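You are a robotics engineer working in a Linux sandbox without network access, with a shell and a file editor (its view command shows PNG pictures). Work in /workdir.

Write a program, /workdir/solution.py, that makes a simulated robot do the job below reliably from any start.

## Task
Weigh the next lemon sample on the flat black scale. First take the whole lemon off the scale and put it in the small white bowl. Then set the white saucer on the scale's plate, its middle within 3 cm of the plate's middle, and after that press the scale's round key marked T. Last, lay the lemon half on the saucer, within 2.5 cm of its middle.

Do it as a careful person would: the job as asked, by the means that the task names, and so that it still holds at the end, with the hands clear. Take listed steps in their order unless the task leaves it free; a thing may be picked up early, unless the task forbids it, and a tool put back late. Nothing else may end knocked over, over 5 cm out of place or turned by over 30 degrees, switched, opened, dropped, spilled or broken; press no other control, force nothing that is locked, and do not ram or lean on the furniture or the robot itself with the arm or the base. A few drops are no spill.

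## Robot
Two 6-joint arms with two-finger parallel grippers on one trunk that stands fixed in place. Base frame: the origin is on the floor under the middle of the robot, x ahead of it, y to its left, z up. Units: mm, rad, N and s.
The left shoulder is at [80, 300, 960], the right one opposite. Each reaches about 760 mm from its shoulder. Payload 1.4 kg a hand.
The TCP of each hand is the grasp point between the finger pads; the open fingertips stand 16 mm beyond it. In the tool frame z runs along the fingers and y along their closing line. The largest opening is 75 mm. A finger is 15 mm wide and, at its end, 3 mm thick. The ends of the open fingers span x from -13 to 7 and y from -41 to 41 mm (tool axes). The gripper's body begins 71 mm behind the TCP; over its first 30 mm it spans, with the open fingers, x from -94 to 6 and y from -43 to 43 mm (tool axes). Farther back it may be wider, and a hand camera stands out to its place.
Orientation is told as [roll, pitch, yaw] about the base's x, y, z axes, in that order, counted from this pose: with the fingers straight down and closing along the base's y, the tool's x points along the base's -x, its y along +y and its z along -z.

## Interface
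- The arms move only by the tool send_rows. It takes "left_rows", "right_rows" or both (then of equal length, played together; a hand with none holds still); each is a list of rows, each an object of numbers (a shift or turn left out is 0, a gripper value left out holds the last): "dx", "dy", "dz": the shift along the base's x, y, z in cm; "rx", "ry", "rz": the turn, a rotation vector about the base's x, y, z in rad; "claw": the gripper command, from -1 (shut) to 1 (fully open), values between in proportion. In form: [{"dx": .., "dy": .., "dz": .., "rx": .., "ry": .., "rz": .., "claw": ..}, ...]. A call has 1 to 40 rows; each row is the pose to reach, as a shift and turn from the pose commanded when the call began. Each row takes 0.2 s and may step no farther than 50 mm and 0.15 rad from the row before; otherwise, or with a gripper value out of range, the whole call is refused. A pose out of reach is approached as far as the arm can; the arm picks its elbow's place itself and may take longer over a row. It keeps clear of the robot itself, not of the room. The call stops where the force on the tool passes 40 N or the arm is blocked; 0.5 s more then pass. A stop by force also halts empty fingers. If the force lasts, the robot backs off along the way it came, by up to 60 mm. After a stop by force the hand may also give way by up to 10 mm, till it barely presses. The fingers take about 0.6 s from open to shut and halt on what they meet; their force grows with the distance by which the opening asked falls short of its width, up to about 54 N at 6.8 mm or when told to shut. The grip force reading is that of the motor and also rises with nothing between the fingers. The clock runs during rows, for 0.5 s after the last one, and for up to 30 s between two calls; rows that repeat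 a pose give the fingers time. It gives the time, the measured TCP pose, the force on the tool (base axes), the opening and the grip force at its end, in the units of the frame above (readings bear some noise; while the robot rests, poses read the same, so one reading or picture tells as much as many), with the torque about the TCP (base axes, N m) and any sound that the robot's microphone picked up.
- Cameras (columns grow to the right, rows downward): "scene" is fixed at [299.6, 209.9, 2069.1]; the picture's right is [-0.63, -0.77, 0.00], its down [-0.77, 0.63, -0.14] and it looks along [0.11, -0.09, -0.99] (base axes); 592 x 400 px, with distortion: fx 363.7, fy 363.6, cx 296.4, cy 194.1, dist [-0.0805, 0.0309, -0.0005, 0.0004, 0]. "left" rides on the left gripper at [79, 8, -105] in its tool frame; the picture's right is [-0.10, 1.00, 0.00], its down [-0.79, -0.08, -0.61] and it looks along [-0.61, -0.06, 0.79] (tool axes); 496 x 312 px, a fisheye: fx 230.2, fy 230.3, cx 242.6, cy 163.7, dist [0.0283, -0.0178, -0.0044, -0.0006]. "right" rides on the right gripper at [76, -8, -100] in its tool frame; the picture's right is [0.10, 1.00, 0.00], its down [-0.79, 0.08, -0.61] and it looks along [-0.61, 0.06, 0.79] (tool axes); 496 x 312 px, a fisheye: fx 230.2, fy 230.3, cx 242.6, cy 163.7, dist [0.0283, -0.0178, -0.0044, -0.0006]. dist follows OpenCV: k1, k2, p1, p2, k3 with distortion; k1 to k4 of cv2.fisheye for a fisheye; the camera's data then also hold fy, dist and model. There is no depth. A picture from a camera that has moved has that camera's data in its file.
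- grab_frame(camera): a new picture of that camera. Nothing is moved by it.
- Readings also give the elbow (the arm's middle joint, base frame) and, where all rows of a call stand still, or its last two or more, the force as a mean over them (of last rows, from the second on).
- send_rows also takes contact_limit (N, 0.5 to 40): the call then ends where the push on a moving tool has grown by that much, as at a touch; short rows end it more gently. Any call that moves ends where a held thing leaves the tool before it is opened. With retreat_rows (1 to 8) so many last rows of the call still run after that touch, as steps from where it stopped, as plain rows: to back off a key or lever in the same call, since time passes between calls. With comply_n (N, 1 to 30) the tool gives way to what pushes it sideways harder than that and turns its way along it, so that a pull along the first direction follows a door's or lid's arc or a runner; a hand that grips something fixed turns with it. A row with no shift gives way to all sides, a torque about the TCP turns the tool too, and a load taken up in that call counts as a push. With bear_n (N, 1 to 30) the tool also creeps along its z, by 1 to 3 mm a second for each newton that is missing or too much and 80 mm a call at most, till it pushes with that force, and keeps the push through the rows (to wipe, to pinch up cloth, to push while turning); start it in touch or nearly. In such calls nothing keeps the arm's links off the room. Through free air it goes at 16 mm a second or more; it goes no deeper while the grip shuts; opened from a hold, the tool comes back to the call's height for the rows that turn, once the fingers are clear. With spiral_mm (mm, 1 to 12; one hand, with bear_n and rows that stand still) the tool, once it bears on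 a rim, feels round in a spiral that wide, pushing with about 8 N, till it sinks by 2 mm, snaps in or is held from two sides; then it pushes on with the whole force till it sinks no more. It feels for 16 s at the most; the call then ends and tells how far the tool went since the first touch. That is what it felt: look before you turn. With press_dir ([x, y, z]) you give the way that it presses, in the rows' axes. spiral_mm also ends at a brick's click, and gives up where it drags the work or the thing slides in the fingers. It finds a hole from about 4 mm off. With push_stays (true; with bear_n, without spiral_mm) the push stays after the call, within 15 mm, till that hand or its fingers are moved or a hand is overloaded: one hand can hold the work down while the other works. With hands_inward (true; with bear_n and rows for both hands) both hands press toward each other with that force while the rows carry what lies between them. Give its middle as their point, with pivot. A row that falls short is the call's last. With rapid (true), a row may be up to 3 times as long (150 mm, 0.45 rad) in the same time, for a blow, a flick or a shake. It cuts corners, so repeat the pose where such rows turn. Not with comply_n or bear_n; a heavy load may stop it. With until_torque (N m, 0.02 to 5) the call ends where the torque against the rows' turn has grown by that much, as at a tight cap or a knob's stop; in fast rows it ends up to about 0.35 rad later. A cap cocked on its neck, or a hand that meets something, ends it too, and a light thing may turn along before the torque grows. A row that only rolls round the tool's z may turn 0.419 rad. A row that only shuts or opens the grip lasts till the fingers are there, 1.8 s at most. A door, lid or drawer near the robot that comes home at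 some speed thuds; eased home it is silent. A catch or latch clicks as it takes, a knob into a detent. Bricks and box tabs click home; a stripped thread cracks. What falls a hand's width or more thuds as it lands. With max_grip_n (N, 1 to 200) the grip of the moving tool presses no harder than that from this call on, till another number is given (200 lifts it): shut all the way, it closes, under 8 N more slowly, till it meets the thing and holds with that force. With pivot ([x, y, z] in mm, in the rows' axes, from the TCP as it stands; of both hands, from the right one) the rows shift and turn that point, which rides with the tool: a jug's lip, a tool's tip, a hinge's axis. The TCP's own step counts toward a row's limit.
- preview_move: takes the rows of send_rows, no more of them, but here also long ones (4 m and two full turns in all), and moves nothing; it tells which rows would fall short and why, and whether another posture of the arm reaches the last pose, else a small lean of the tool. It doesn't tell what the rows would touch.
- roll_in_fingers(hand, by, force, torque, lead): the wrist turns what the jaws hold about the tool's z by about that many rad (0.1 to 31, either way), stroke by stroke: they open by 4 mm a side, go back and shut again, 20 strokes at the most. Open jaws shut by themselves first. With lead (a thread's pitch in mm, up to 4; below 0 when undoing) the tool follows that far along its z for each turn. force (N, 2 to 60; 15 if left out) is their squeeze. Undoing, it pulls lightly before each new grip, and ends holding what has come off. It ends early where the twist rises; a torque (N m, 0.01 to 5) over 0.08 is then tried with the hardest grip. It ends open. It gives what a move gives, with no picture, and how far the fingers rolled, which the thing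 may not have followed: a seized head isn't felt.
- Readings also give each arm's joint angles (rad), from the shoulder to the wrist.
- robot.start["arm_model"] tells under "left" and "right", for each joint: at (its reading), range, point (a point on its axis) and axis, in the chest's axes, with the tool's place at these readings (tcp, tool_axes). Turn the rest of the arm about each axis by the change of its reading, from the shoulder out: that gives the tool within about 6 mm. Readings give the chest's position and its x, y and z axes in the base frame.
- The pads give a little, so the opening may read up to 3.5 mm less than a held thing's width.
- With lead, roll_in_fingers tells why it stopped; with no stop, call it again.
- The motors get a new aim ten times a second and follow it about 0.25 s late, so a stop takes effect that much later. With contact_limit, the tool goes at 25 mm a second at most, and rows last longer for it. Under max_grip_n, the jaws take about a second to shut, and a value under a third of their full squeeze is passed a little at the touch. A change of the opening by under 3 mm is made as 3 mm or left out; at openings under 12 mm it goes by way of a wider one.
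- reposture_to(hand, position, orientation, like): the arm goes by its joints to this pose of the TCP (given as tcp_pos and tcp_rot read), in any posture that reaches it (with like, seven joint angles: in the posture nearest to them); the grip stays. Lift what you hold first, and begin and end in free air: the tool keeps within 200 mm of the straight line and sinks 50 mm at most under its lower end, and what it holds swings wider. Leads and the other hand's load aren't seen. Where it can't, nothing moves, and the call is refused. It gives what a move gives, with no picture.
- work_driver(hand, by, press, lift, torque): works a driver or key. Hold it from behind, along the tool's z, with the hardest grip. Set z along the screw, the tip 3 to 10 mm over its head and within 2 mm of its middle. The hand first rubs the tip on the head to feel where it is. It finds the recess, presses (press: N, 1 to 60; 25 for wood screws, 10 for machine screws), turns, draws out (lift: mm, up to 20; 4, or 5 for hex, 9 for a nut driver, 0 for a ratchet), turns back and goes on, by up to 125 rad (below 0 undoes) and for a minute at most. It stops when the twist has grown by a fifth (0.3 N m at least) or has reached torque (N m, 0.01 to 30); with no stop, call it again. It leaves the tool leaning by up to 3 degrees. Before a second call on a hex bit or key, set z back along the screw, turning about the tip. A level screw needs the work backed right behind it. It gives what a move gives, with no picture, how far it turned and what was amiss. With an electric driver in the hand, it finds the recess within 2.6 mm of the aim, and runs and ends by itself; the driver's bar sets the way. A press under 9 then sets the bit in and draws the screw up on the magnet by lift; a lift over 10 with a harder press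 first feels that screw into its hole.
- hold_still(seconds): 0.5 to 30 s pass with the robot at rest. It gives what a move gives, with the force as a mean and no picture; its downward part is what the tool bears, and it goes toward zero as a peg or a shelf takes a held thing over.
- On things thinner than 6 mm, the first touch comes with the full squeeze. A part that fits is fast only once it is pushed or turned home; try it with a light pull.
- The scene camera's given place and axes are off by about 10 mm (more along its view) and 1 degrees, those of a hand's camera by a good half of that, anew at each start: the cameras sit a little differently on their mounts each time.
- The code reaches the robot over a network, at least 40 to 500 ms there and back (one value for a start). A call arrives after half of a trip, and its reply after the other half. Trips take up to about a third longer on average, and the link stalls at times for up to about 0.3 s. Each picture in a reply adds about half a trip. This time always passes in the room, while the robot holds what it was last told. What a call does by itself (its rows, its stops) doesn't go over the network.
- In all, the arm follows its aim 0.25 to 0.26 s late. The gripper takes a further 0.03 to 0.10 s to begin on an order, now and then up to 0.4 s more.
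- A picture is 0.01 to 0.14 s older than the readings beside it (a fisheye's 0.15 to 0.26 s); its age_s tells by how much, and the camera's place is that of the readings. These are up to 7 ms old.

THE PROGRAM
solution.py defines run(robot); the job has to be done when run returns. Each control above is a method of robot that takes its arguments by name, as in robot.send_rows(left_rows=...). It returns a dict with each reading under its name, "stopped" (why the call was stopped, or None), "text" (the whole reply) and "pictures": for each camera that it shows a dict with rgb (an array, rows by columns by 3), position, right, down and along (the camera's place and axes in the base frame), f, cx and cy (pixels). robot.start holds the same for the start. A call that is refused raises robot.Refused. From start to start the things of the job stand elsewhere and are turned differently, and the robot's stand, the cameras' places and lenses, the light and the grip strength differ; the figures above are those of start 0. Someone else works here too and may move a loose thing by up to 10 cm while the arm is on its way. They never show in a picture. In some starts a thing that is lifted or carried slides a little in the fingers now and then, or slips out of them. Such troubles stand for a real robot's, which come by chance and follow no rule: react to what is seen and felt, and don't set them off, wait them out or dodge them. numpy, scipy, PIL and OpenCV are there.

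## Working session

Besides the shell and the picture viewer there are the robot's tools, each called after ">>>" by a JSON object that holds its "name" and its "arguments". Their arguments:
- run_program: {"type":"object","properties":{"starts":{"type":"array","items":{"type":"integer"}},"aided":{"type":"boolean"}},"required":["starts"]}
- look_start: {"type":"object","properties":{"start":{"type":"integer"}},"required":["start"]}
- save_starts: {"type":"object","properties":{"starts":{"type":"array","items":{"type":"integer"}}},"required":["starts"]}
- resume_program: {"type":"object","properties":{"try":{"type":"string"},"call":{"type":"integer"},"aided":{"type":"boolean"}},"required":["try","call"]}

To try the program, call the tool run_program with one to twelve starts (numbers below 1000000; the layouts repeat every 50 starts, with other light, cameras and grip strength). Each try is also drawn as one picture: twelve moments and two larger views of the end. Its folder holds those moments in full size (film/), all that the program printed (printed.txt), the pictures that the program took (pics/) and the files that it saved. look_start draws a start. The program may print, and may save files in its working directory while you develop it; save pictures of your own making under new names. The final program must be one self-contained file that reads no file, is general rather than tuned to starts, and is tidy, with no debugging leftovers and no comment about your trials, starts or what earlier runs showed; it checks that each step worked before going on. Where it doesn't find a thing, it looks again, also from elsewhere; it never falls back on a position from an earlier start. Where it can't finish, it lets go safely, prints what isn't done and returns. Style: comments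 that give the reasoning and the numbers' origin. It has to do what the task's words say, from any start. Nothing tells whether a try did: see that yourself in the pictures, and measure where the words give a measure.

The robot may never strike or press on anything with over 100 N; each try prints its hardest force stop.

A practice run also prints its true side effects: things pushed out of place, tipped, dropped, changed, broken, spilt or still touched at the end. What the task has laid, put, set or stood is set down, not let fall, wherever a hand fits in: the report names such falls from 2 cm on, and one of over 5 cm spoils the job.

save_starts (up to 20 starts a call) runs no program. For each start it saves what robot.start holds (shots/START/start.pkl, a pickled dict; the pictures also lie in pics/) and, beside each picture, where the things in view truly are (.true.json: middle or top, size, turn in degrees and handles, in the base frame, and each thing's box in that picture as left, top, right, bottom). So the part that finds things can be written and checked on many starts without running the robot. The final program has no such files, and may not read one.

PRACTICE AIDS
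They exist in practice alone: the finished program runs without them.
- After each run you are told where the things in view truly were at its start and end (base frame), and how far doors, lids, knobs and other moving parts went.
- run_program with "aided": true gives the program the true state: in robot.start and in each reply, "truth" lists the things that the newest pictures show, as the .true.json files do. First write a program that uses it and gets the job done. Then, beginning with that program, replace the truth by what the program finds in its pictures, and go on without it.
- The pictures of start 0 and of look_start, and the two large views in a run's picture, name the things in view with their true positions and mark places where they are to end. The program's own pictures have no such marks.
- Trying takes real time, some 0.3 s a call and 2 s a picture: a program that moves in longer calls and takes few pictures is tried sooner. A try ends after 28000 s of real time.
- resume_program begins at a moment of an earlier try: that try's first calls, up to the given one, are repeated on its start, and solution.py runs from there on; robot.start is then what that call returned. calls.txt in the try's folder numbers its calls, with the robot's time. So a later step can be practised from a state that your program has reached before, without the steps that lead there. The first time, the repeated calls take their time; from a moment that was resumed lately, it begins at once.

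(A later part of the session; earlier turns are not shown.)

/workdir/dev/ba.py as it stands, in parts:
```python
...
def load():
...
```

View /workdir/v/a.png

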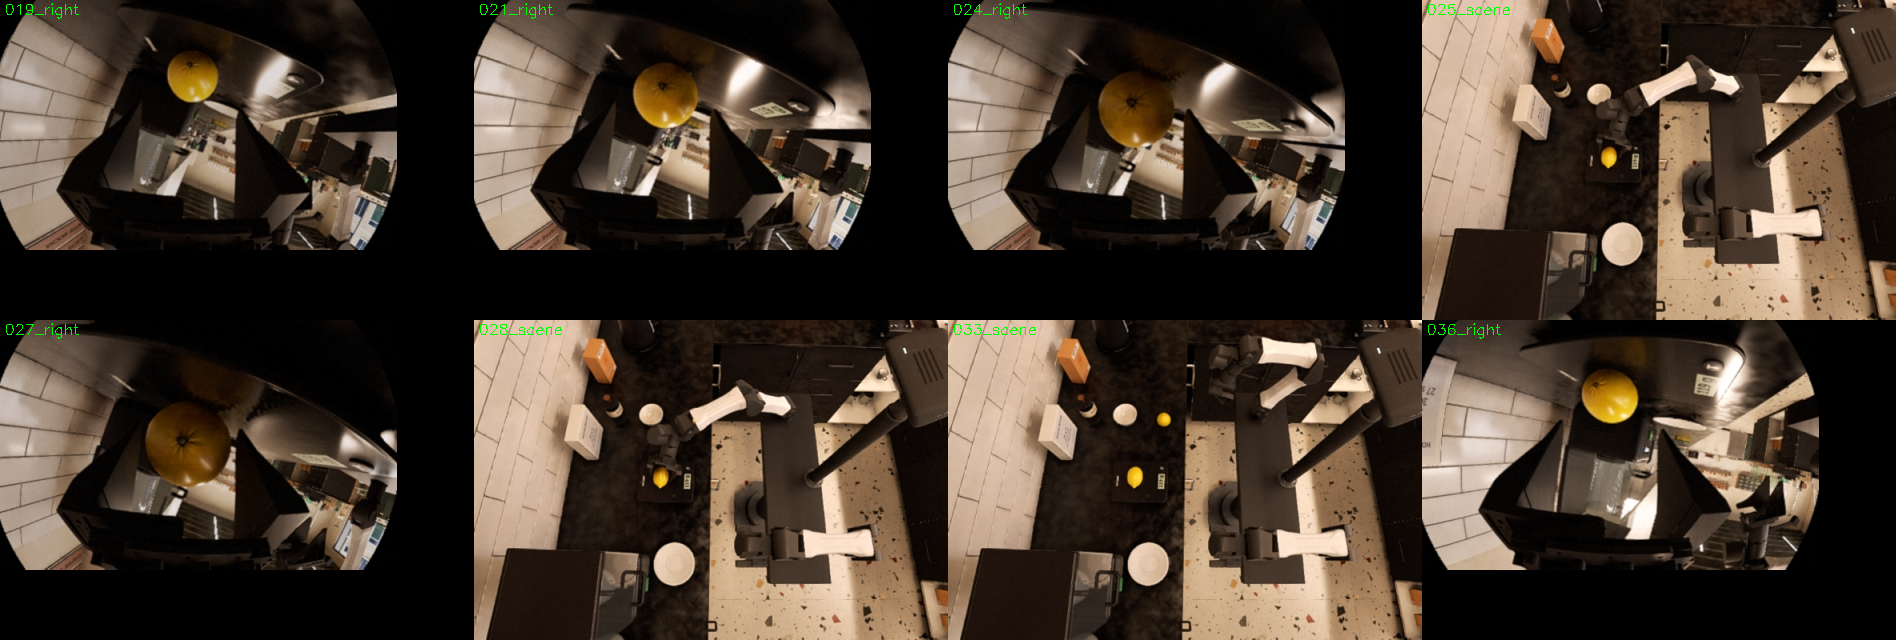

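>>> {"name": "run_program", "arguments": {"starts": [3011,3119,3226,3329,3433,3536,3639,3740,3843,3947]}}

```text
start 3011: the program ran to its end; ended at 227 s after 95 calls; force stops 0; side effects: none; picture: runs/031_start3011/film.png
truly, at the start (base frame, mm): lemon middle [521.0, -534.0, 966.0]; sugar bowl middle [410.0, -721.0, 941.0], turned -135.0 degrees; saucer middle [593.0, -286.0, 930.0], turned 98.0 degrees; kitchen scale pan top [529.0, -529.0, 938.0], turned -135.0 degrees; kitchen scale tare button middle [416.0, -494.0, 939.0], slid to -0.0 (shut 0.0, open 2.0); lemon half middle [260.0, -605.0, 939.0], turned 99.0 degrees; kitchen scale middle [516.0, -516.0, 929.0], turned -135.0 degrees
truly, at the end (base frame, mm): lemon middle [407.0, -721.0, 953.0]; sugar bowl middle [409.0, -722.0, 941.0], turned -134.0 degrees; saucer middle [528.0, -530.0, 948.0], turned 86.0 degrees; kitchen scale pan top [529.0, -529.0, 938.0], turned -135.0 degrees; kitchen scale tare button middle [416.0, -494.0, 939.0], slid to -0.0 (shut 0.0, open 2.0); lemon half middle [528.0, -528.0, 963.0], turned 125.0 degrees; kitchen scale middle [516.0, -516.0, 929.0], turned -135.0 degrees
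truly, parts that move: kitchen scale tare button slides from 0 (shut) to 2 (open) mm: -0 at the start, -0 to 2 on the way, -0 at the end; blender start key slides from 0 (shut) to 4 (open) mm: -0 at the start, -0 to -0 on the way, -0 at the end

start 3119: the program ran to its end; ended at 223 s after 97 calls; force stops 0; side effects: none; picture: runs/031_start3119/film.png
truly, at the start (base frame, mm): lemon middle [556.0, -9.0, 966.0]; sugar bowl middle [640.0, -281.0, 941.0], turned -2.0 degrees; saucer middle [557.0, 215.0, 930.0], turned 42.0 degrees; kitchen scale pan top [558.0, 0.0, 938.0], turned -90.0 degrees; kitchen scale tare button middle [454.0, -55.0, 939.0], slid to -0.0 (shut 0.0, open 2.0); lemon half middle [452.0, -288.0, 939.0], turned 157.0 degrees; blender start key middle [616.0, 430.0, 982.0], slid to -0.0 (shut 0.0, open 4.0); soy drink carton middle [522.0, 299.0, 602.0], turned -90.0 degrees; kitchen scale middle [540.0, 0.0, 929.0], turned -90.0 degrees; oat drink carton middle [520.0, 411.0, 602.0], turned -91.0 degrees; whole milk carton middle [522.0, 187.0, 602.0], turned -89.0 degrees; cold brew bottle middle [522.0, -274.0, 573.0], turned -89.0 degrees; cold brew bottle middle [523.0, -366.0, 573.0], turned -91.0 degrees; bottle fridge door middle [410.0, -322.0, 490.0], turned to 0.0 degrees (shut 0.0, open 100.0); milk fridge door middle [410.0, 298.0, 490.0], turned to 0.0 degrees (shut 0.0, open 100.0); cold brew bottle middle [522.0, -181.0, 573.0], turned -93.0 degrees
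truly, at the end (base frame, mm): lemon middle [636.0, -283.0, 953.0]; sugar bowl middle [640.0, -282.0, 941.0], turned -3.0 degrees; saucer middle [557.0, -1.0, 948.0], turned 22.0 degrees; kitchen scale pan top [558.0, 0.0, 938.0], turned -90.0 degrees; kitchen scale tare button middle [454.0, -55.0, 939.0], slid to -0.0 (shut 0.0, open 2.0); lemon half middle [553.0, -1.0, 963.0], turned 171.0 degrees; blender start key middle [616.0, 430.0, 982.0], slid to -0.0 (shut 0.0, open 4.0); kitchen scale middle [540.0, 0.0, 929.0], turned -90.0 degrees
truly, parts that move: kitchen scale tare button slides from 0 (shut) to 2 (open) mm: -0 at the start, -0 to 2 on the way, -0 at the end; blender start key slides from 0 (shut) to 4 (open) mm: -0 at the start, -0 to -0 on the way, -0 at the end; bottle fridge door turns from 0 (shut) to 100 (open) degrees: 0 at the start, 0 to 0 on the way, 0 at the end; milk fridge door turns from 0 (shut) to 100 (open) degrees: 0 at the start, 0 to 0 on the way, 0 at the end

start 3226: the program ran to its end; ended at 269 s after 105 calls; force stops 0; side effects: none; picture: runs/031_start3226/film.png
truly, at the start (base frame, mm): lemon middle [629.0, 41.0, 966.0]; sugar bowl middle [608.0, -295.0, 941.0], turned 25.0 degrees; saucer middle [438.0, 281.0, 930.0], turned 162.0 degrees; kitchen scale pan top [631.0, 50.0, 938.0], turned -90.0 degrees; kitchen scale tare button middle [527.0, -5.0, 939.0], slid to -0.0 (shut 0.0, open 2.0); lemon half middle [573.0, -91.0, 939.0], turned -15.0 degrees; blender start key middle [566.0, 480.0, 982.0], slid to -0.0 (shut 0.0, open 4.0); kitchen scale middle [613.0, 50.0, 929.0], turned -90.0 degrees; blender jar middle [663.0, 480.0, 1165.0], turned -90.0 degrees
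truly, at the end (base frame, mm): lemon middle [595.0, -298.0, 953.0]; sugar bowl middle [601.0, -296.0, 941.0], turned 25.0 degrees; saucer middle [630.0, 52.0, 948.0], turned 150.0 degrees; kitchen scale pan top [631.0, 50.0, 938.0], turned -90.0 degrees; kitchen scale tare button middle [527.0, -5.0, 939.0], slid to -0.0 (shut 0.0, open 2.0); lemon half middle [626.0, 55.0, 963.0], turned -3.0 degrees; blender start key middle [566.0, 480.0, 982.0], slid to -0.0 (shut 0.0, open 4.0); kitchen scale middle [613.0, 50.0, 929.0], turned -90.0 degrees
truly, parts that move: kitchen scale tare button slides from 0 (shut) to 2 (open) mm: -0 at the start, -0 to 2 on the way, -0 at the end; blender start key slides from 0 (shut) to 4 (open) mm: -0 at the start, -0 to -0 on the way, -0 at the end; kettle lid turns from 0 (shut) to 82 (open) degrees: -0 at the start, -0 to -0 on the way, -0 at the end; kettle switch turns from 0 (shut) to 14 (open) degrees: 0 at the start, 0 to 0 on the way, 0 at the end
Setback: the saucer is not as it was.

start 3329: the program ran to its end; ended at 227 s after 99 calls; force stops 0; side effects: none; picture: runs/031_start3329/film.png
truly, at the start (base frame, mm): lemon middle [618.0, -9.0, 966.0]; sugar bowl middle [631.0, -315.0, 941.0], turned -164.0 degrees; saucer middle [515.0, 370.0, 930.0], turned 99.0 degrees; kitchen scale pan top [620.0, 0.0, 938.0], turned -90.0 degrees; kitchen scale tare button middle [516.0, -55.0, 939.0], slid to -0.0 (shut 0.0, open 2.0); lemon half middle [476.0, -197.0, 939.0], turned 70.0 degrees; blender start key middle [666.0, 430.0, 982.0], slid to -0.0 (shut 0.0, open 4.0); soy drink carton middle [572.0, 299.0, 602.0], turned -90.0 degrees; oat drink carton middle [570.0, 411.0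, 602.0], turned -91.0 degrees; whole milk carton middle [572.0, 187.0, 602.0], turned -89.0 degrees; kitchen scale middle [602.0, 0.0, 929.0], turned -90.0 degrees; cold brew bottle middle [572.0, -274.0, 573.0], turned -89.0 degrees; milk fridge door middle [460.0, 298.0, 490.0], turned to 0.0 degrees (shut 0.0, open 100.0); bottle fridge door middle [460.0, -322.0, 490.0], turned to 0.0 degrees (shut 0.0, open 100.0); cold brew bottle middle [573.0, -366.0, 573.0], turned -91.0 degrees; cold brew bottle middle [572.0, -181.0, 573.0], turned -93.0 degrees
truly, at the end (base frame, mm): lemon middle [623.0, -314.0, 953.0]; sugar bowl middle [630.0, -316.0, 941.0], turned -163.0 degrees; saucer middle [619.0, -3.0, 948.0], turned 78.0 degrees; kitchen scale pan top [620.0, 0.0, 938.0], turned -90.0 degrees; kitchen scale tare button middle [516.0, -55.0, 939.0], slid to -0.0 (shut 0.0, open 2.0); lemon half middle [619.0, -1.0, 963.0], turned 61.0 degrees; blender start key middle [666.0, 430.0, 982.0], slid to -0.0 (shut 0.0, open 4.0)
truly, parts that move: kitchen scale tare button slides from 0 (shut) to 2 (open) mm: -0 at the start, -0 to 1.9 on the way, -0 at the end; blender start key slides from 0 (shut) to 4 (open) mm: -0 at the start, -0 to -0 on the way, -0 at the end; milk fridge door turns from 0 (shut) to 100 (open) degrees: 0 at the start, 0 to 0 on the way, 0 at the end; bottle fridge door turns from 0 (shut) to 100 (open) degrees: 0 at the start, 0 to 0 on the way, 0 at the end; kettle lid turns from 0 (shut) to 82 (open) degrees: -0 at the start, -0 to -0 on the way, -0 at the end

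start 3433: the program ran to its end; ended at 224 s after 103 calls; force stops 0; side effects: none; picture: runs/031_start3433/film.png
truly, at the start (base frame, mm): lemon middle [596.0, -59.0, 966.0]; sugar bowl middle [605.0, -227.0, 941.0], turned -80.0 degrees; saucer middle [473.0, 228.0, 930.0], turned -19.0 degrees; kitchen scale pan top [598.0, -50.0, 938.0], turned -90.0 degrees; kitchen scale tare button middle [494.0, -105.0, 939.0], slid to -0.0 (shut 0.0, open 2.0); lemon half middle [495.0, -323.0, 939.0], turned 163.0 degrees; blender start key middle [566.0, 380.0, 982.0], slid to -0.0 (shut 0.0, open 4.0); blender jar middle [663.0, 380.0, 1165.0], turned -90.0 degrees; blender sound hood middle [666.0, 380.0, 1288.0], turned to -0.0 degrees (shut 0.0, open 95.0)
truly, at the end (base frame, mm): lemon middle [600.0, -229.0, 952.0]; sugar bowl middle [604.0, -229.0, 941.0], turned -78.0 degrees; saucer middle [600.0, -52.0, 948.0], turned -42.0 degrees; kitchen scale pan top [598.0, -50.0, 938.0], turned -90.0 degrees; kitchen scale tare button middle [494.0, -105.0, 939.0], slid to -0.0 (shut 0.0, open 2.0); lemon half middle [597.0, -54.0, 963.0], turned 165.0 degrees; blender start key middle [566.0, 380.0, 982.0], slid to -0.0 (shut 0.0, open 4.0); kitchen scale middle [580.0, -50.0, 929.0], turned -90.0 degrees; blender jar middle [663.0, 380.0, 1165.0], turned -90.0 degrees
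truly, parts that move: kitchen scale tare button slides from 0 (shut) to 2 (open) mm: -0 at the start, -0 to 2 on the way, -0 at the end; blender start key slides from 0 (shut) to 4 (open) mm: -0 at the start, -0 to -0 on the way, -0 at the end; blender sound hood turns from 0 (shut) to 95 (open) degrees: -0 at the start, -0 to -0 on the way, -0 at the end
Setback: the half is not as it was.

start 3536: the program ran to its end; ended at 225 s after 98 calls; force stops 0; side effects: none; picture: runs/031_start3536/film.png
truly, at the start (base frame, mm): lemon middle [596.0, 38.0, 966.0]; sugar bowl middle [597.0, -151.0, 941.0], turned -177.0 degrees; saucer middle [549.0, 305.0, 930.0], turned 87.0 degrees; kitchen scale pan top [598.0, 47.0, 938.0], turned -90.0 degrees; kitchen scale tare button middle [494.0, -8.0, 939.0], slid to -0.0 (shut 0.0, open 2.0); lemon half middle [452.0, -159.0, 939.0], turned -64.0 degrees; blender start key middle [616.0, 430.0, 982.0], slid to -0.0 (shut 0.0, open 4.0); soy drink carton middle [522.0, 299.0, 602.0], turned -90.0 degrees; kitchen scale middle [580.0, 47.0, 929.0], turned -90.0 degrees; oat drink carton middle [520.0, 411.0, 602.0], turned -91.0 degrees; whole milk carton middle [522.0, 187.0, 602.0], turned -89.0 degrees; cold brew bottle middle [522.0, -274.0, 573.0], turned -89.0 degrees; cold brew bottle middle [523.0, -366.0, 573.0], turned -91.0 degrees; milk fridge door middle [410.0, 298.0, 490.0], turned to 0.0 degrees (shut 0.0, open 100.0); bottle fridge door middle [410.0, -322.0, 490.0], turned to 0.0 degrees (shut 0.0, open 100.0); cold brew bottle middle [522.0, -181.0, 573.0], turned -93.0 degrees
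truly, at the end (base frame, mm): lemon middle [591.0, -152.0, 952.0]; sugar bowl middle [596.0, -153.0, 941.0], turned -175.0 degrees; saucer middle [596.0, 47.0, 948.0], turned 69.0 degrees; kitchen scale pan top [598.0, 47.0, 938.0], turned -90.0 degrees; kitchen scale tare button middle [494.0, -8.0, 939.0], slid to -0.0 (shut 0.0, open 2.0); lemon half middle [595.0, 51.0, 963.0], turned -40.0 degrees; blender start key middle [616.0, 430.0, 982.0], slid to -0.0 (shut 0.0, open 4.0); kitchen scale middle [580.0, 47.0, 929.0], turned -90.0 degrees
truly, parts that move: kitchen scale tare button slides from 0 (shut) to 2 (open) mm: -0 at the start, -0 to 1.6 on the way, -0 at the end; blender start key slides from 0 (shut) to 4 (open) mm: -0 at the start, -0 to -0 on the way, -0 at the end; milk fridge door turns from 0 (shut) to 100 (open) degrees: 0 at the start, 0 to 0 on the way, 0 at the end; bottle fridge door turns from 0 (shut) to 100 (open) degrees: 0 at the start, 0 to 0 on the way, 0 at the end; blender sound hood turns from 0 (shut) to 95 (open) degrees: -0 at the start, -0 to -0 on the way, -0 at the end

start 3639: the program ran to its end; ended at 229 s after 95 calls; force stops 0; side effects: none; picture: runs/031_start3639/film.png
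truly, at the start (base frame, mm): lemon middle [550.0, -59.0, 966.0]; sugar bowl middle [521.0, -351.0, 941.0], turned 111.0 degrees; saucer middle [591.0, 170.0, 930.0], turned -104.0 degrees; kitchen scale pan top [552.0, -50.0, 938.0], turned -90.0 degrees; kitchen scale tare button middle [448.0, -105.0, 939.0], slid to -0.0 (shut 0.0, open 2.0); lemon half middle [499.0, -223.0, 939.0], turned -32.0 degrees; blender start key middle [616.0, 380.0, 982.0], slid to -0.0 (shut 0.0, open 4.0); kitchen scale middle [534.0, -50.0, 929.0], turned -90.0 degrees; soy drink carton middle [522.0, 249.0, 602.0], turned -90.0 degrees; oat drink carton middle [520.0, 361.0, 602.0], turned -91.0 degrees; cold brew bottle middle [522.0, -324.0, 573.0], turned -89.0 degrees; cold brew bottle middle [522.0, -231.0, 573.0], turned -93.0 degrees; whole milk carton middle [522.0, 137.0, 602.0], turned -89.0 degrees; whole milk carton middle [523.0, 473.0, 602.0], turned -90.0 degrees; cold brew bottle middle [523.0, -416.0, 573.0], turned -91.0 degrees; bottle fridge door middle [410.0, -372.0, 490.0], turned to 0.0 degrees (shut 0.0, open 100.0)
truly, at the end (base frame, mm): lemon middle [516.0, -350.0, 953.0]; sugar bowl middle [521.0, -351.0, 941.0], turned 111.0 degrees; saucer middle [550.0, -52.0, 948.0], turned -125.0 degrees; kitchen scale pan top [552.0, -50.0, 938.0], turned -90.0 degrees; kitchen scale tare button middle [448.0, -105.0, 939.0], slid to -0.0 (shut 0.0, open 2.0); lemon half middle [545.0, -52.0, 963.0], turned -23.0 degrees; blender start key middle [616.0, 380.0, 982.0], slid to -0.0 (shut 0.0, open 4.0); kitchen scale middle [534.0, -50.0, 929.0], turned -90.0 degrees
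truly, parts that move: kitchen scale tare button slides from 0 (shut) to 2 (open) mm: -0 at the start, -0 to 2 on the way, -0 at the end; blender start key slides from 0 (shut) to 4 (open) mm: -0 at the start, -0 to -0 on the way, -0 at the end; bottle fridge door turns from 0 (shut) to 100 (open) degrees: 0 at the start, 0 to 0 on the way, 0 at the end; blender sound hood turns from 0 (shut) to 95 (open) degrees: -0 at the start, -0 to -0 on the way, -0 at the end

start 3740: the program ran to its end; ended at 277 s after 102 calls; force stops 0; side effects: none; picture: runs/031_start3740/film.png
truly, at the start (base frame, mm): lemon middle [547.0, -9.0, 966.0]; sugar bowl middle [637.0, -340.0, 941.0], turned 7.0 degrees; saucer middle [545.0, 199.0, 930.0], turned 99.0 degrees; kitchen scale pan top [549.0, 0.0, 938.0], turned -90.0 degrees; kitchen scale tare button middle [445.0, -55.0, 939.0], slid to -0.0 (shut 0.0, open 2.0); lemon half middle [464.0, -253.0, 939.0], turned 153.0 degrees; blender start key middle [616.0, 430.0, 982.0], slid to -0.0 (shut 0.0, open 4.0); soy drink carton middle [522.0, 299.0, 602.0], turned -90.0 degrees; kitchen scale middle [531.0, 0.0, 929.0], turned -90.0 degrees; oat drink carton middle [520.0, 411.0, 602.0], turned -91.0 degrees; whole milk carton middle [522.0, 187.0, 602.0], turned -89.0 degrees; cold brew bottle middle [522.0, -274.0, 573.0], turned -89.0 degrees; cold brew bottle middle [523.0, -366.0, 573.0], turned -91.0 degrees; milk fridge door middle [410.0, 298.0, 490.0], turned to 0.0 degrees (shut 0.0, open 100.0); bottle fridge door middle [410.0, -322.0, 490.0], turned to 0.0 degrees (shut 0.0, open 100.0); cold brew bottle middle [522.0, -181.0, 573.0], turned -93.0 degrees
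truly, at the end (base frame, mm): lemon middle [629.0, -340.0, 953.0]; sugar bowl middle [635.0, -341.0, 941.0], turned 3.0 degrees; saucer middle [551.0, 4.0, 948.0], turned 72.0 degrees; kitchen scale pan top [549.0, 0.0, 938.0], turned -90.0 degrees; kitchen scale tare button middle [445.0, -55.0, 939.0], slid to -0.0 (shut 0.0, open 2.0); lemon half middle [548.0, 2.0, 963.0], turned 170.0 degrees; blender start key middle [616.0, 430.0, 982.0], slid to -0.0 (shut 0.0, open 4.0); kitchen scale middle [531.0, 0.0, 929.0], turned -90.0 degrees
truly, parts that move: kitchen scale tare button slides from 0 (shut) to 2 (open) mm: -0 at the start, -0 to 2 on the way, -0 at the end; blender start key slides from 0 (shut) to 4 (open) mm: -0 at the start, -0 to -0 on the way, -0 at the end; milk fridge door turns from 0 (shut) to 100 (open) degrees: 0 at the start, 0 to 0 on the way, 0 at the end; bottle fridge door turns from 0 (shut) to 100 (open) degrees: 0 at the start, 0 to 0 on the way, 0 at the end; kettle lid turns from 0 (shut) to 82 (open) degrees: -0 at the start, -0 to -0 on the way, -0 at the end; kettle switch turns from 0 (shut) to 14 (open) degrees: 0 at the start, 0 to 0 on the way, 0 at the end

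start 3843: the program ran to its end; ended at 332 s after 137 calls; force stops 0; side effects: none; picture: runs/031_start3843/film.png
truly, at the start (base frame, mm): lemon middle [596.0, 47.0, 966.0]; sugar bowl middle [628.0, -278.0, 941.0], turned 19.0 degrees; saucer middle [604.0, 339.0, 930.0], turned -170.0 degrees; kitchen scale pan top [598.0, 56.0, 938.0], turned -90.0 degrees; kitchen scale tare button middle [494.0, 1.0, 939.0], slid to -0.0 (shut 0.0, open 2.0); lemon half middle [448.0, -202.0, 939.0], turned 16.0 degrees; kitchen scale middle [580.0, 56.0, 929.0], turned -90.0 degrees; whole milk carton middle [522.0, 287.0, 602.0], turned -89.0 degrees; soy drink carton middle [522.0, 399.0, 602.0], turned -90.0 degrees; oat drink carton middle [520.0, 176.0, 602.0], turned -91.0 degrees; cold brew bottle middle [523.0, -266.0, 573.0], turned -91.0 degrees; blender start key middle [616.0, 530.0, 982.0], slid to -0.0 (shut 0.0, open 4.0); cold brew bottle middle [523.0, -360.0, 573.0], turned -89.0 degrees; cold brew bottle middle [522.0, -174.0, 573.0], turned -89.0 degrees; bottle fridge door middle [410.0, -222.0, 490.0], turned to 0.0 degrees (shut 0.0, open 100.0); milk fridge door middle [410.0, 398.0, 490.0], turned to 0.0 degrees (shut 0.0, open 100.0)
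truly, at the end (base frame, mm): lemon middle [622.0, -282.0, 953.0]; sugar bowl middle [627.0, -280.0, 941.0], turned 20.0 degrees; saucer middle [597.0, 56.0, 948.0], turned 169.0 degrees; kitchen scale pan top [598.0, 56.0, 938.0], turned -90.0 degrees; kitchen scale tare button middle [494.0, 1.0, 939.0], slid to -0.0 (shut 0.0, open 2.0); lemon half middle [599.0, 57.0, 963.0], turned 37.0 degrees; kitchen scale middle [580.0, 56.0, 929.0], turned -90.0 degrees; blender start key middle [616.0, 530.0, 982.0], slid to -0.0 (shut 0.0, open 4.0)
truly, parts that move: kitchen scale tare button slides from 0 (shut) to 2 (open) mm: -0 at the start, -0 to 2 on the way, -0 at the end; blender start key slides from 0 (shut) to 4 (open) mm: -0 at the start, -0 to -0 on the way, -0 at the end; bottle fridge door turns from 0 (shut) to 100 (open) degrees: 0 at the start, 0 to 0 on the way, 0 at the end; milk fridge door turns from 0 (shut) to 100 (open) degrees: 0 at the start, 0 to 0 on the way, 0 at the end; kettle lid turns from 0 (shut) to 82 (open) degrees: -0 at the start, -0 to -0 on the way, -0 at the end; kettle switch turns from 0 (shut) to 14 (open) degrees: 0 at the start, 0 to 0 on the way, 0 at the end; blender sound hood turns from 0 (shut) to 95 (open) degrees: -0 at the start, -0 to -0 on the way, -0 at the end

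start 3947: the program ran to its end; ended at 219 s after 100 calls; force stops 0; side effects: none; picture: runs/031_start3947/film.png
truly, at the start (base frame, mm): lemon middle [618.0, -59.0, 966.0]; sugar bowl middle [672.0, -270.0, 941.0], turned -90.0 degrees; saucer middle [487.0, 280.0, 930.0], turned 75.0 degrees; kitchen scale pan top [620.0, -50.0, 938.0], turned -90.0 degrees; kitchen scale tare button middle [516.0, -105.0, 939.0], slid to -0.0 (shut 0.0, open 2.0); lemon half middle [501.0, -317.0, 939.0], turned -57.0 degrees; blender start key middle [566.0, 380.0, 982.0], slid to -0.0 (shut 0.0, open 4.0); blender jar middle [663.0, 380.0, 1165.0], turned -90.0 degrees; blender sound hood middle [666.0, 380.0, 1288.0], turned to -0.0 degrees (shut 0.0, open 95.0)
truly, at the end (base frame, mm): lemon middle [663.0, -276.0, 953.0]; sugar bowl middle [669.0, -272.0, 941.0], turned -90.0 degrees; saucer middle [620.0, -46.0, 948.0], turned 62.0 degrees; kitchen scale pan top [620.0, -50.0, 938.0], turned -90.0 degrees; kitchen scale tare button middle [516.0, -105.0, 939.0], slid to -0.0 (shut 0.0, open 2.0); lemon half middle [616.0, -45.0, 963.0], turned -62.0 degrees; blender start key middle [566.0, 380.0, 982.0], slid to -0.0 (shut 0.0, open 4.0); kitchen scale middle [602.0, -50.0, 929.0], turned -90.0 degrees; blender jar middle [663.0, 380.0, 1165.0], turned -90.0 degrees
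truly, parts that move: kitchen scale tare button slides from 0 (shut) to 2 (open) mm: -0 at the start, -0 to 2 on the way, -0 at the end; blender start key slides from 0 (shut) to 4 (open) mm: -0 at the start, -0 to -0 on the way, -0 at the end; blender sound hood turns from 0 (shut) to 95 (open) degrees: -0 at the start, -0 to -0 on the way, -0 at the end
```

```bash
cd /workdir && md5sum solution.py && wc -l solution.py && cat dev/t_display.py && ls && ls -d */ | head -50
```

```text
86bb9c03ac251df9d57557f5edf5c43f  solution.py
1575 solution.py
import glob,json,sys,cv2,numpy as np
# rectified crop of the display in the last hand picture that shows it largest, from the camera's own data
KEY={2020:(505,-105),2124:(438,-55),2227:(453,-55),2328:(533,45),2441:(472,-55),2542:(547,-5),2644:(494,-9),2749:(547,-5),2830:(496,-55),2934:(525,-55)}
tiles=[]
for s,(kx,ky) in KEY.items():
    d=glob.glob('/workdir/runs/030_start%d'%s)[0]; best=None
    hand=[f for f in sorted(glob.glob(d+'/pics/*.png')) if 'scene' not in f]
    scene=sorted(glob.glob(d+'/pics/*scene.png'))
    def crop(f,half=(45,75)):
        c=json.load(open(f[:-4]+'.json')); c=c.get('camera',c) if 'position' not in c else c
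        R=np.array([c['right'],c['down'],c['along']]); X,Y=np.meshgrid(np.arange(half[0],-half[0],-.5),np.arange(half[1],-half[1],-.5),indexing='ij')
        P=(np.stack([kx+X,ky+40+Y,938+0*X],-1)-c['position'])@R.T
        K=np.array([[c['f'],0,c['cx']],[0,c.get('fy',c['f']),c['cy']],[0,0,1]]); z=np.zeros(3); D=np.array(c['dist'],float)
        uv=(cv2.fisheye.projectPoints(P.reshape(-1,1,3),z,z,K,D) if c.get('model')=='fisheye' else cv2.projectPoints(P.reshape(-1,1,3),z,z,K,D))[0].reshape(*X.shape,2).astype(np.float32)
        return cv2.remap(cv2.imread(f),uv,None,cv2.INTER_CUBIC)
    # the last hand picture before the second to last scene picture is the one taken after the press
    after=[f for f in hand if f<scene[-2]][-1]
    a,b=crop(after),crop(scene[-1])
    cv2.putText(a,'%d after T'%s,(4,14),0,.5,(0,255,0),1); cv2.putText(b,'end',(4,14),0,.5,(0,255,0),1)
    tiles.append(np.vstack([a,b]))
cv2.imwrite('/workdir/v/a.png',np.vstack([np.hstack(tiles[:5]),np.hstack(tiles[5:])]))
dev
pics
replay
runs
shots
solution.py
src
src_bak_013
src_bak_015
src_bak_020
src_bak_021
src_bak_022
src_bak_029
start0
v
dev/
pics/
replay/
runs/
shots/
src/
src_bak_013/
src_bak_015/
src_bak_020/
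src_bak_021/
src_bak_022/
src_bak_029/
start0/
v/
```

```bash
cd /workdir && ls runs | grep '^031' && ls runs/031_start3226 runs/031_start3226/pics runs/031_start3433/pics && echo ---3226 && cat runs/031_start3226/printed.txt && echo ---3433 && cat runs/031_start3433/printed.txt && echo ---3843 && cat runs/031_start3843/printed.txt
```

```text
031_start3011
031_start3119
031_start3226
031_start3329
031_start3433
031_start3536
031_start3639
031_start3740
031_start3843
031_start3947
runs/031_start3226:
calls.txt
film
film.png
pics
printed.txt
solution.py

runs/031_start3226/pics:
000_left.json
000_left.png
000_right.json
000_right.png
000_scene.json
000_scene.png
006_left.json
006_left.png
010_right.json
010_right.png
013_scene.json
013_scene.png
016_right.json
016_right.png
018_right.json
018_right.png
021_right.json
021_right.png
022_scene.json
022_scene.png
024_right.json
024_right.png
025_scene.json
025_scene.png
031_right.json
031_right.png
034_right.json
034_right.png
036_right.json
036_right.png
039_right.json
039_right.png
046_scene.json
046_scene.png
049_right.json
049_right.png
051_right.json
051_right.png
057_scene.json
057_scene.png
060_left.json
060_left.png
062_left.json
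062_left.png
065_left.json
065_left.png
067_left.json
067_left.png
072_left.json
072_left.png
074_left.json
074_left.png
076_left.json
076_left.png
080_left.json
080_left.png
081_scene.json
081_scene.png
087_scene.json
087_scene.png
089_right.json
089_right.png
091_right.json
091_right.png
100_right.json
100_right.png
102_scene.json
102_scene.png
104_left.json
104_left.png
106_left.json
106_left.png
109_left.json
109_left.png
111_left.json
111_left.png
115_left.json
115_left.png
118_left.json
118_left.png
120_left.json
120_left.png
123_left.json
123_left.png
129_scene.json
129_scene.png

runs/031_start3433/pics:
000_left.json
000_left.png
000_right.json
000_right.png
000_scene.json
000_scene.png
006_left.json
006_left.png
010_right.json
010_right.png
013_scene.json
013_scene.png
016_right.json
016_right.png
018_right.json
018_right.png
021_right.json
021_right.png
023_right.json
023_right.png
028_right.json
028_right.png
031_right.json
031_right.png
033_right.json
033_right.png
035_right.json
035_right.png
042_scene.json
042_scene.png
045_left.json
045_left.png
047_left.json
047_left.png
050_left.json
050_left.png
052_left.json
052_left.png
058_left.json
058_left.png
061_left.json
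061_left.png
063_left.json
063_left.png
065_left.json
065_left.png
072_scene.json
072_scene.png
074_right.json
074_right.png
077_right.json
077_right.png
086_right.json
086_right.png
089_scene.json
089_scene.png
091_right.json
091_right.png
093_right.json
093_right.png
098_scene.json
098_scene.png
100_right.json
100_right.png
102_right.json
102_right.png
105_right.json
105_right.png
109_right.json
109_right.png
114_right.json
114_right.png
116_right.json
116_right.png
118_right.json
118_right.png
121_right.json
121_right.png
127_scene.json
127_scene.png
---3226
Setback: the saucer is not as it was.
---3433
Setback: the half is not as it was.
---3843
```

```bash
cd /workdir && sed -e "s/^KEY=.*/KEY={3011:(416,-494),3119:(454,-55),3226:(527,-5),3329:(516,-55),3433:(494,-105),3536:(494,-8),3639:(448,-105),3740:(445,-55),3843:(494,1),3947:(516,-105)}/" -e "s/030_start/031_start/" -e "s/kx+X,ky+40+Y/kx+X+(-28 if s==3011 else 0),ky+(-28 if s==3011 else 40)+Y/" -e "s/half=(45,75)/half=(75,75)/" dev/t_display.py > dev/t_display31.py && python3 dev/t_display31.py && python3 -c "
import cv2; print(cv2.imread('/workdir/v/a.png').shape)"
```

```text
(1200, 1500, 3)
```

View /workdir/v/a.png

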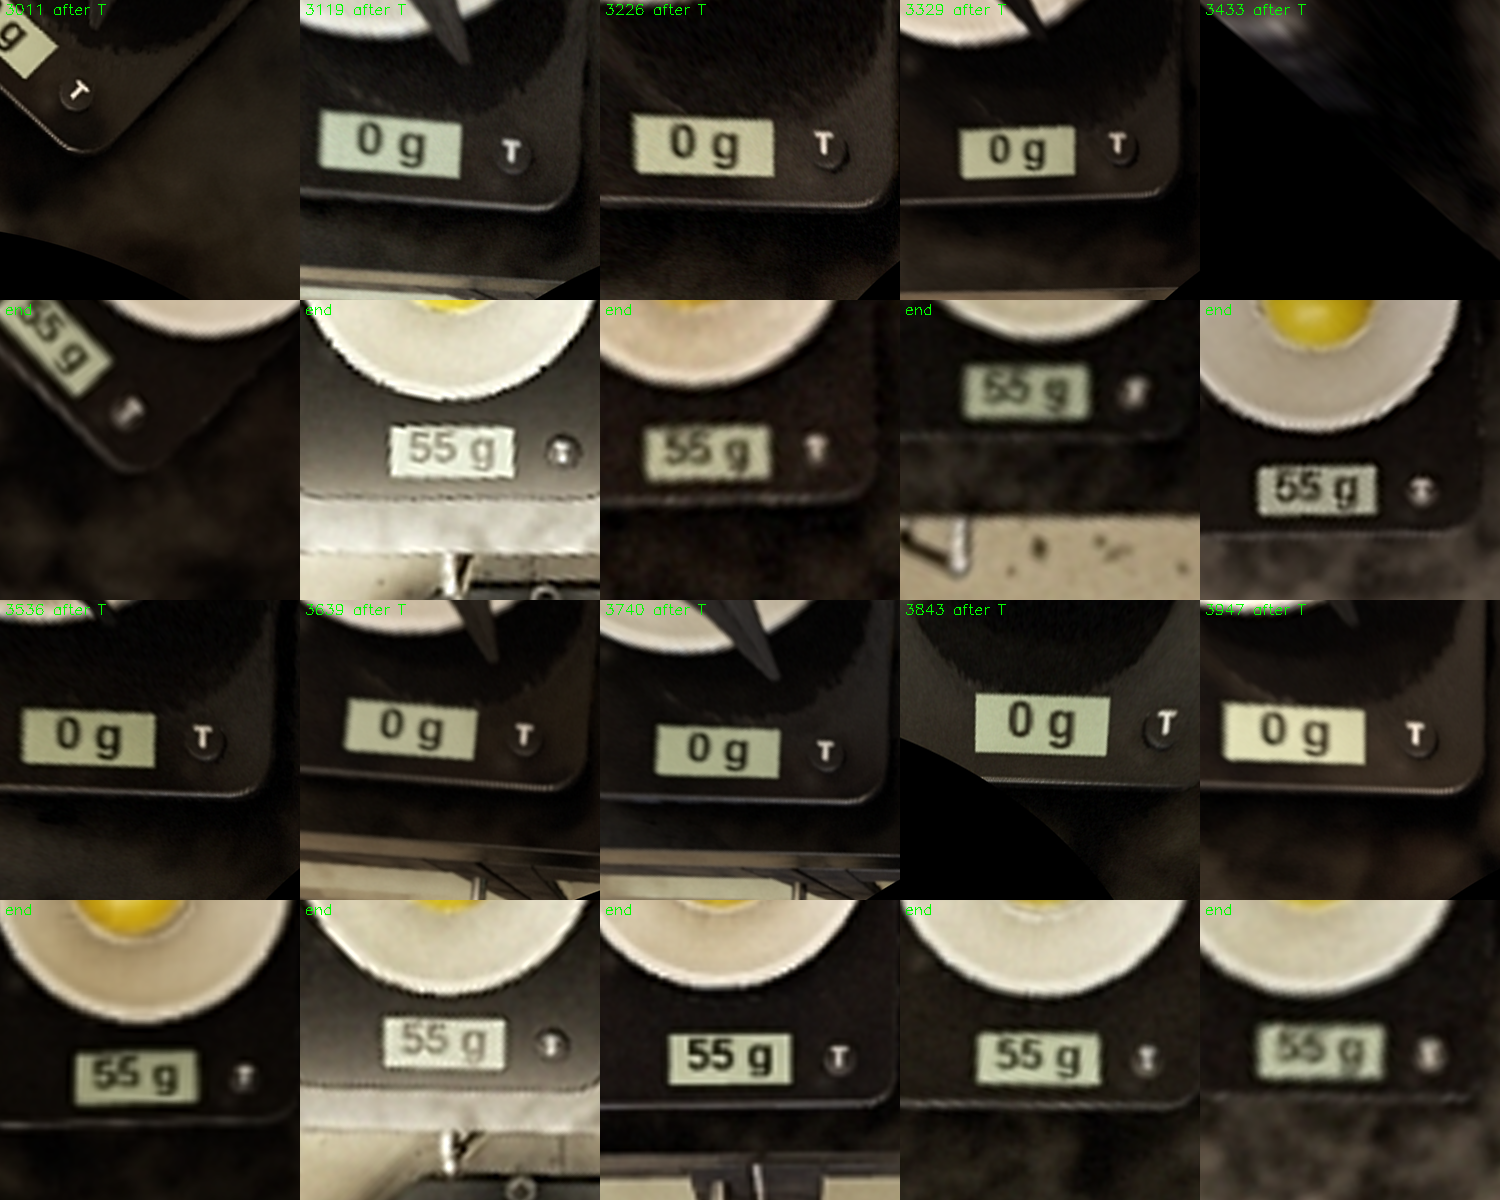

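View /workdir/runs/031_start3226/film.png

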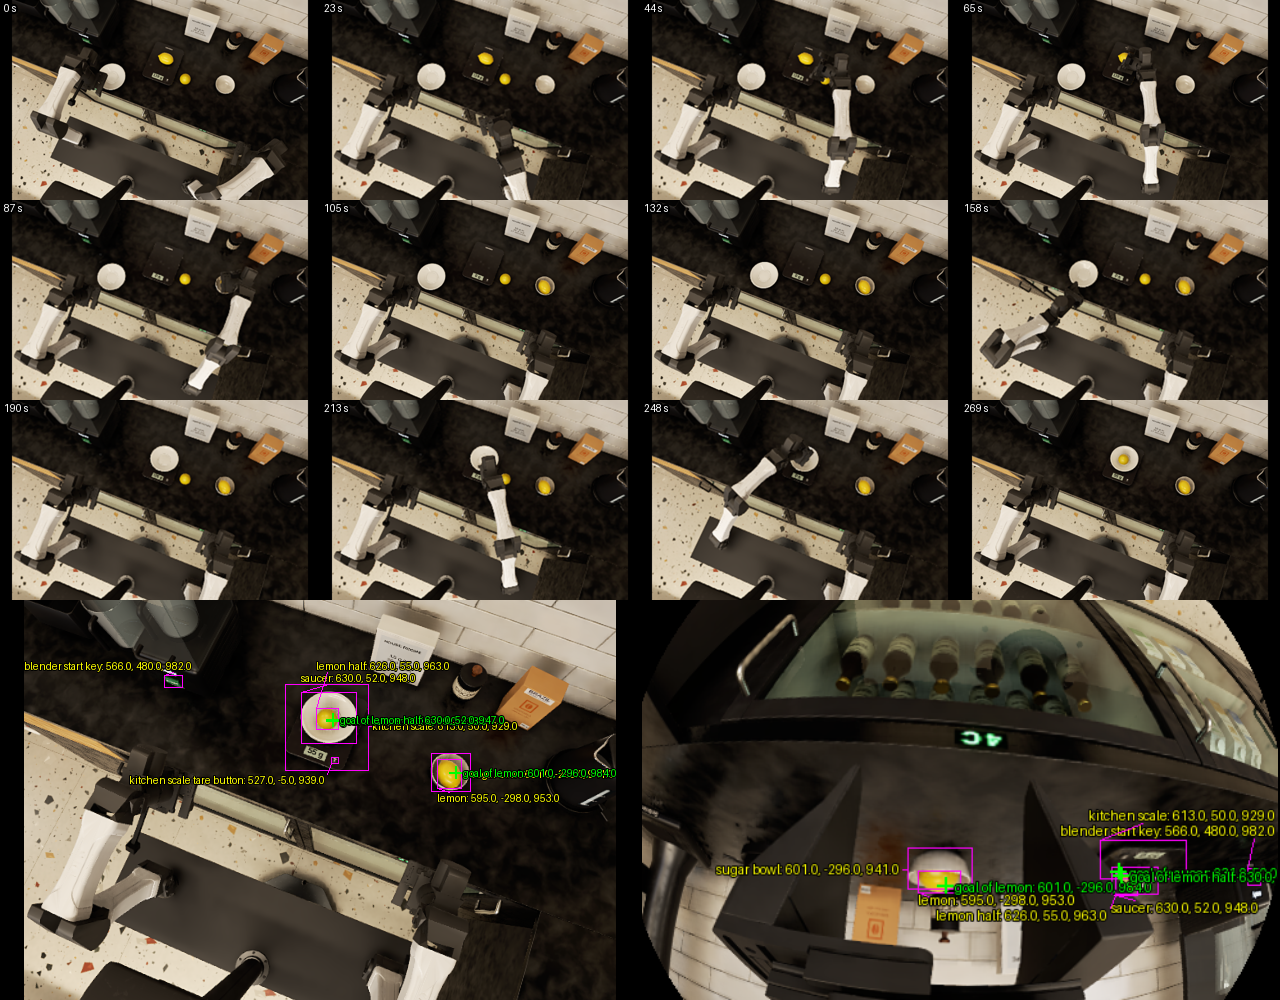

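View /workdir/runs/031_start3433/film.png

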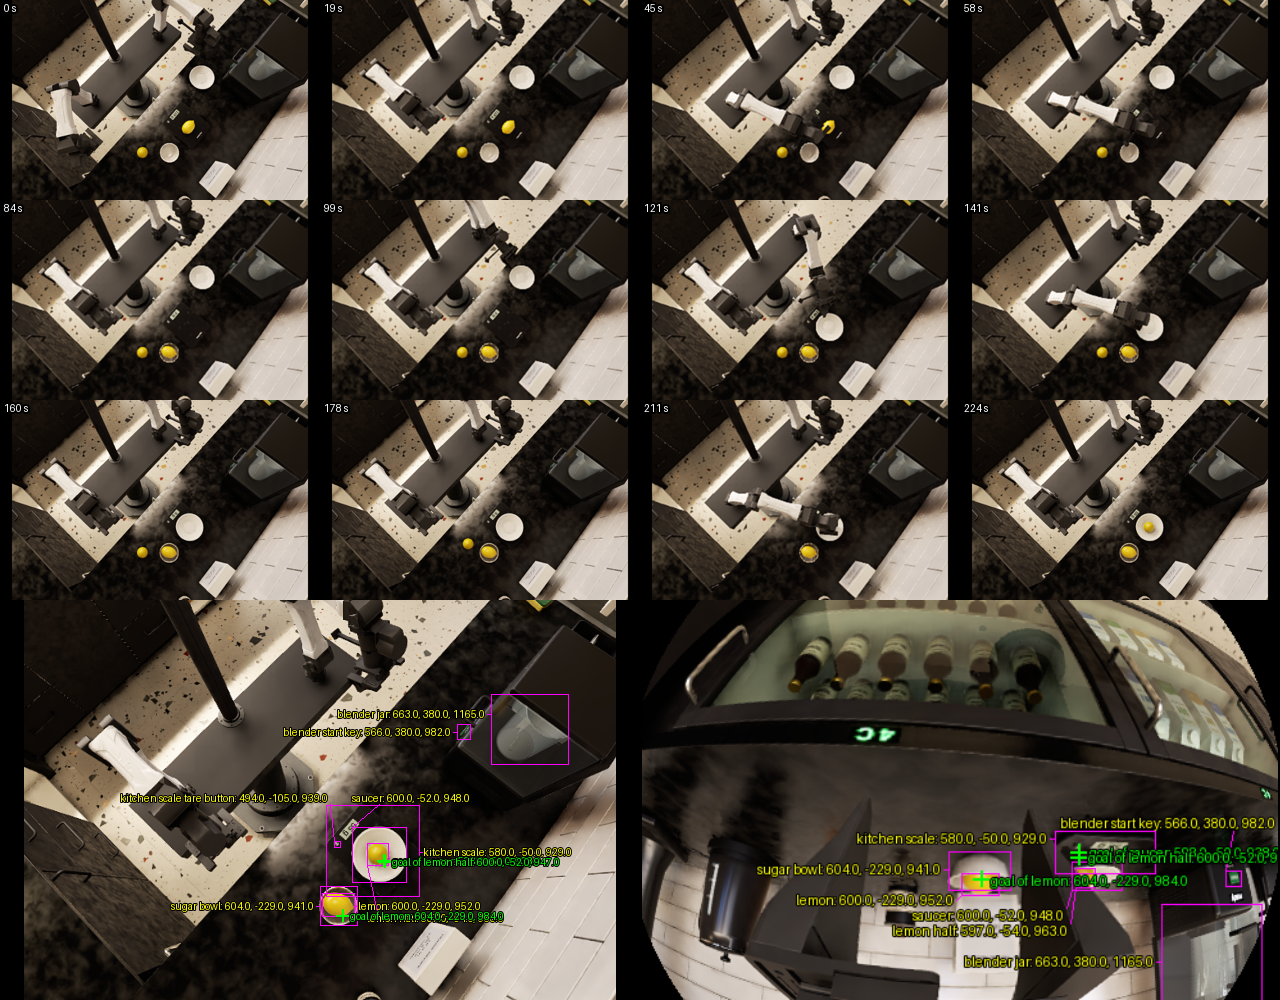

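```bash
cd /workdir && echo 3226 && sed -n '18,28p;44,62p' runs/031_start3226/calls.txt | cut -c1-220 && echo 3433 && sed -n '86,102p' runs/031_start3433/calls.txt | cut -c1-220
python3 - <<'E'
import cv2,numpy as np,json
def t(run,n):
    f='/workdir/runs/031_start%s/pics/%s.png'%(run,n); im=cv2.resize(cv2.imread(f),(444,290))
    c=json.load(open(f[:-4]+'.json')); c=c.get('camera',c) if 'position' not in c else c
    print(run,n,np.round(c['position']))
    cv2.putText(im,run+' '+n,(4,16),0,.55,(0,255,0),1); return im
a=[t('3226',n) for n in ['046_scene','049_right','051_right','057_scene']]
b=[t('3433',n) for n in ['089_scene','091_right','093_right','098_scene']]
cv2.imwrite('/workdir/v/b.png',np.vstack([np.hstack(a),np.hstack(b)]))
E
```

```text
3226
18 59.7 s grab_frame
19 64.8 s grab_frame
20 67.4 s send_rows
21 70.5 s send_rows
22 72.8 s send_rows
23 74.6 s send_rows
24 74.8 s grab_frame
25 82.1 s send_rows
26 82.3 s grab_frame
27 84.5 s send_rows
28 84.7 s grab_frame
44 140.7 s send_rows
45 140.9 s grab_frame
46 145.2 s send_rows
47 145.4 s grab_frame
48 148.5 s send_rows
49 148.7 s grab_frame
50 151.2 s send_rows
51 151.4 s grab_frame
52 153.3 s send_rows
53 155.8 s send_rows
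54 157.8 s send_rows
55 158.0 s grab_frame
56 163.5 s send_rows
57 163.7 s grab_frame
58 165.4 s send_rows
59 165.6 s grab_frame
60 167.5 s send_rows
61 169.3 s send_rows
62 169.5 s grab_frame
3433
86 191.0 s send_rows
87 192.4 s send_rows
88 192.4 s grab_frame
89 193.9 s send_rows
90 197.1 s send_rows
91 199.4 s send_rows
92 199.4 s grab_frame
93 206.8 s send_rows
94 206.8 s grab_frame
95 208.6 s send_rows
96 208.6 s grab_frame
97 211.0 s send_rows
98 211.1 s grab_frame
99 213.6 s send_rows
100 215.2 s send_rows
101 218.3 s send_rows
102 224.3 s send_rows
3226 046_scene [ 193.  -98. 1978.]
3226 049_right [ 273.   67. 1018.]
3226 051_right [ 282.  109. 1003.]
3226 057_scene [ 193.  -98. 1978.]
3433 089_scene [ 533. -230. 1955.]
3433 091_right [ 299. -270. 1021.]
3433 093_right [ 328. -281.  990.]
3433 098_scene [ 533. -230. 1955.]
```

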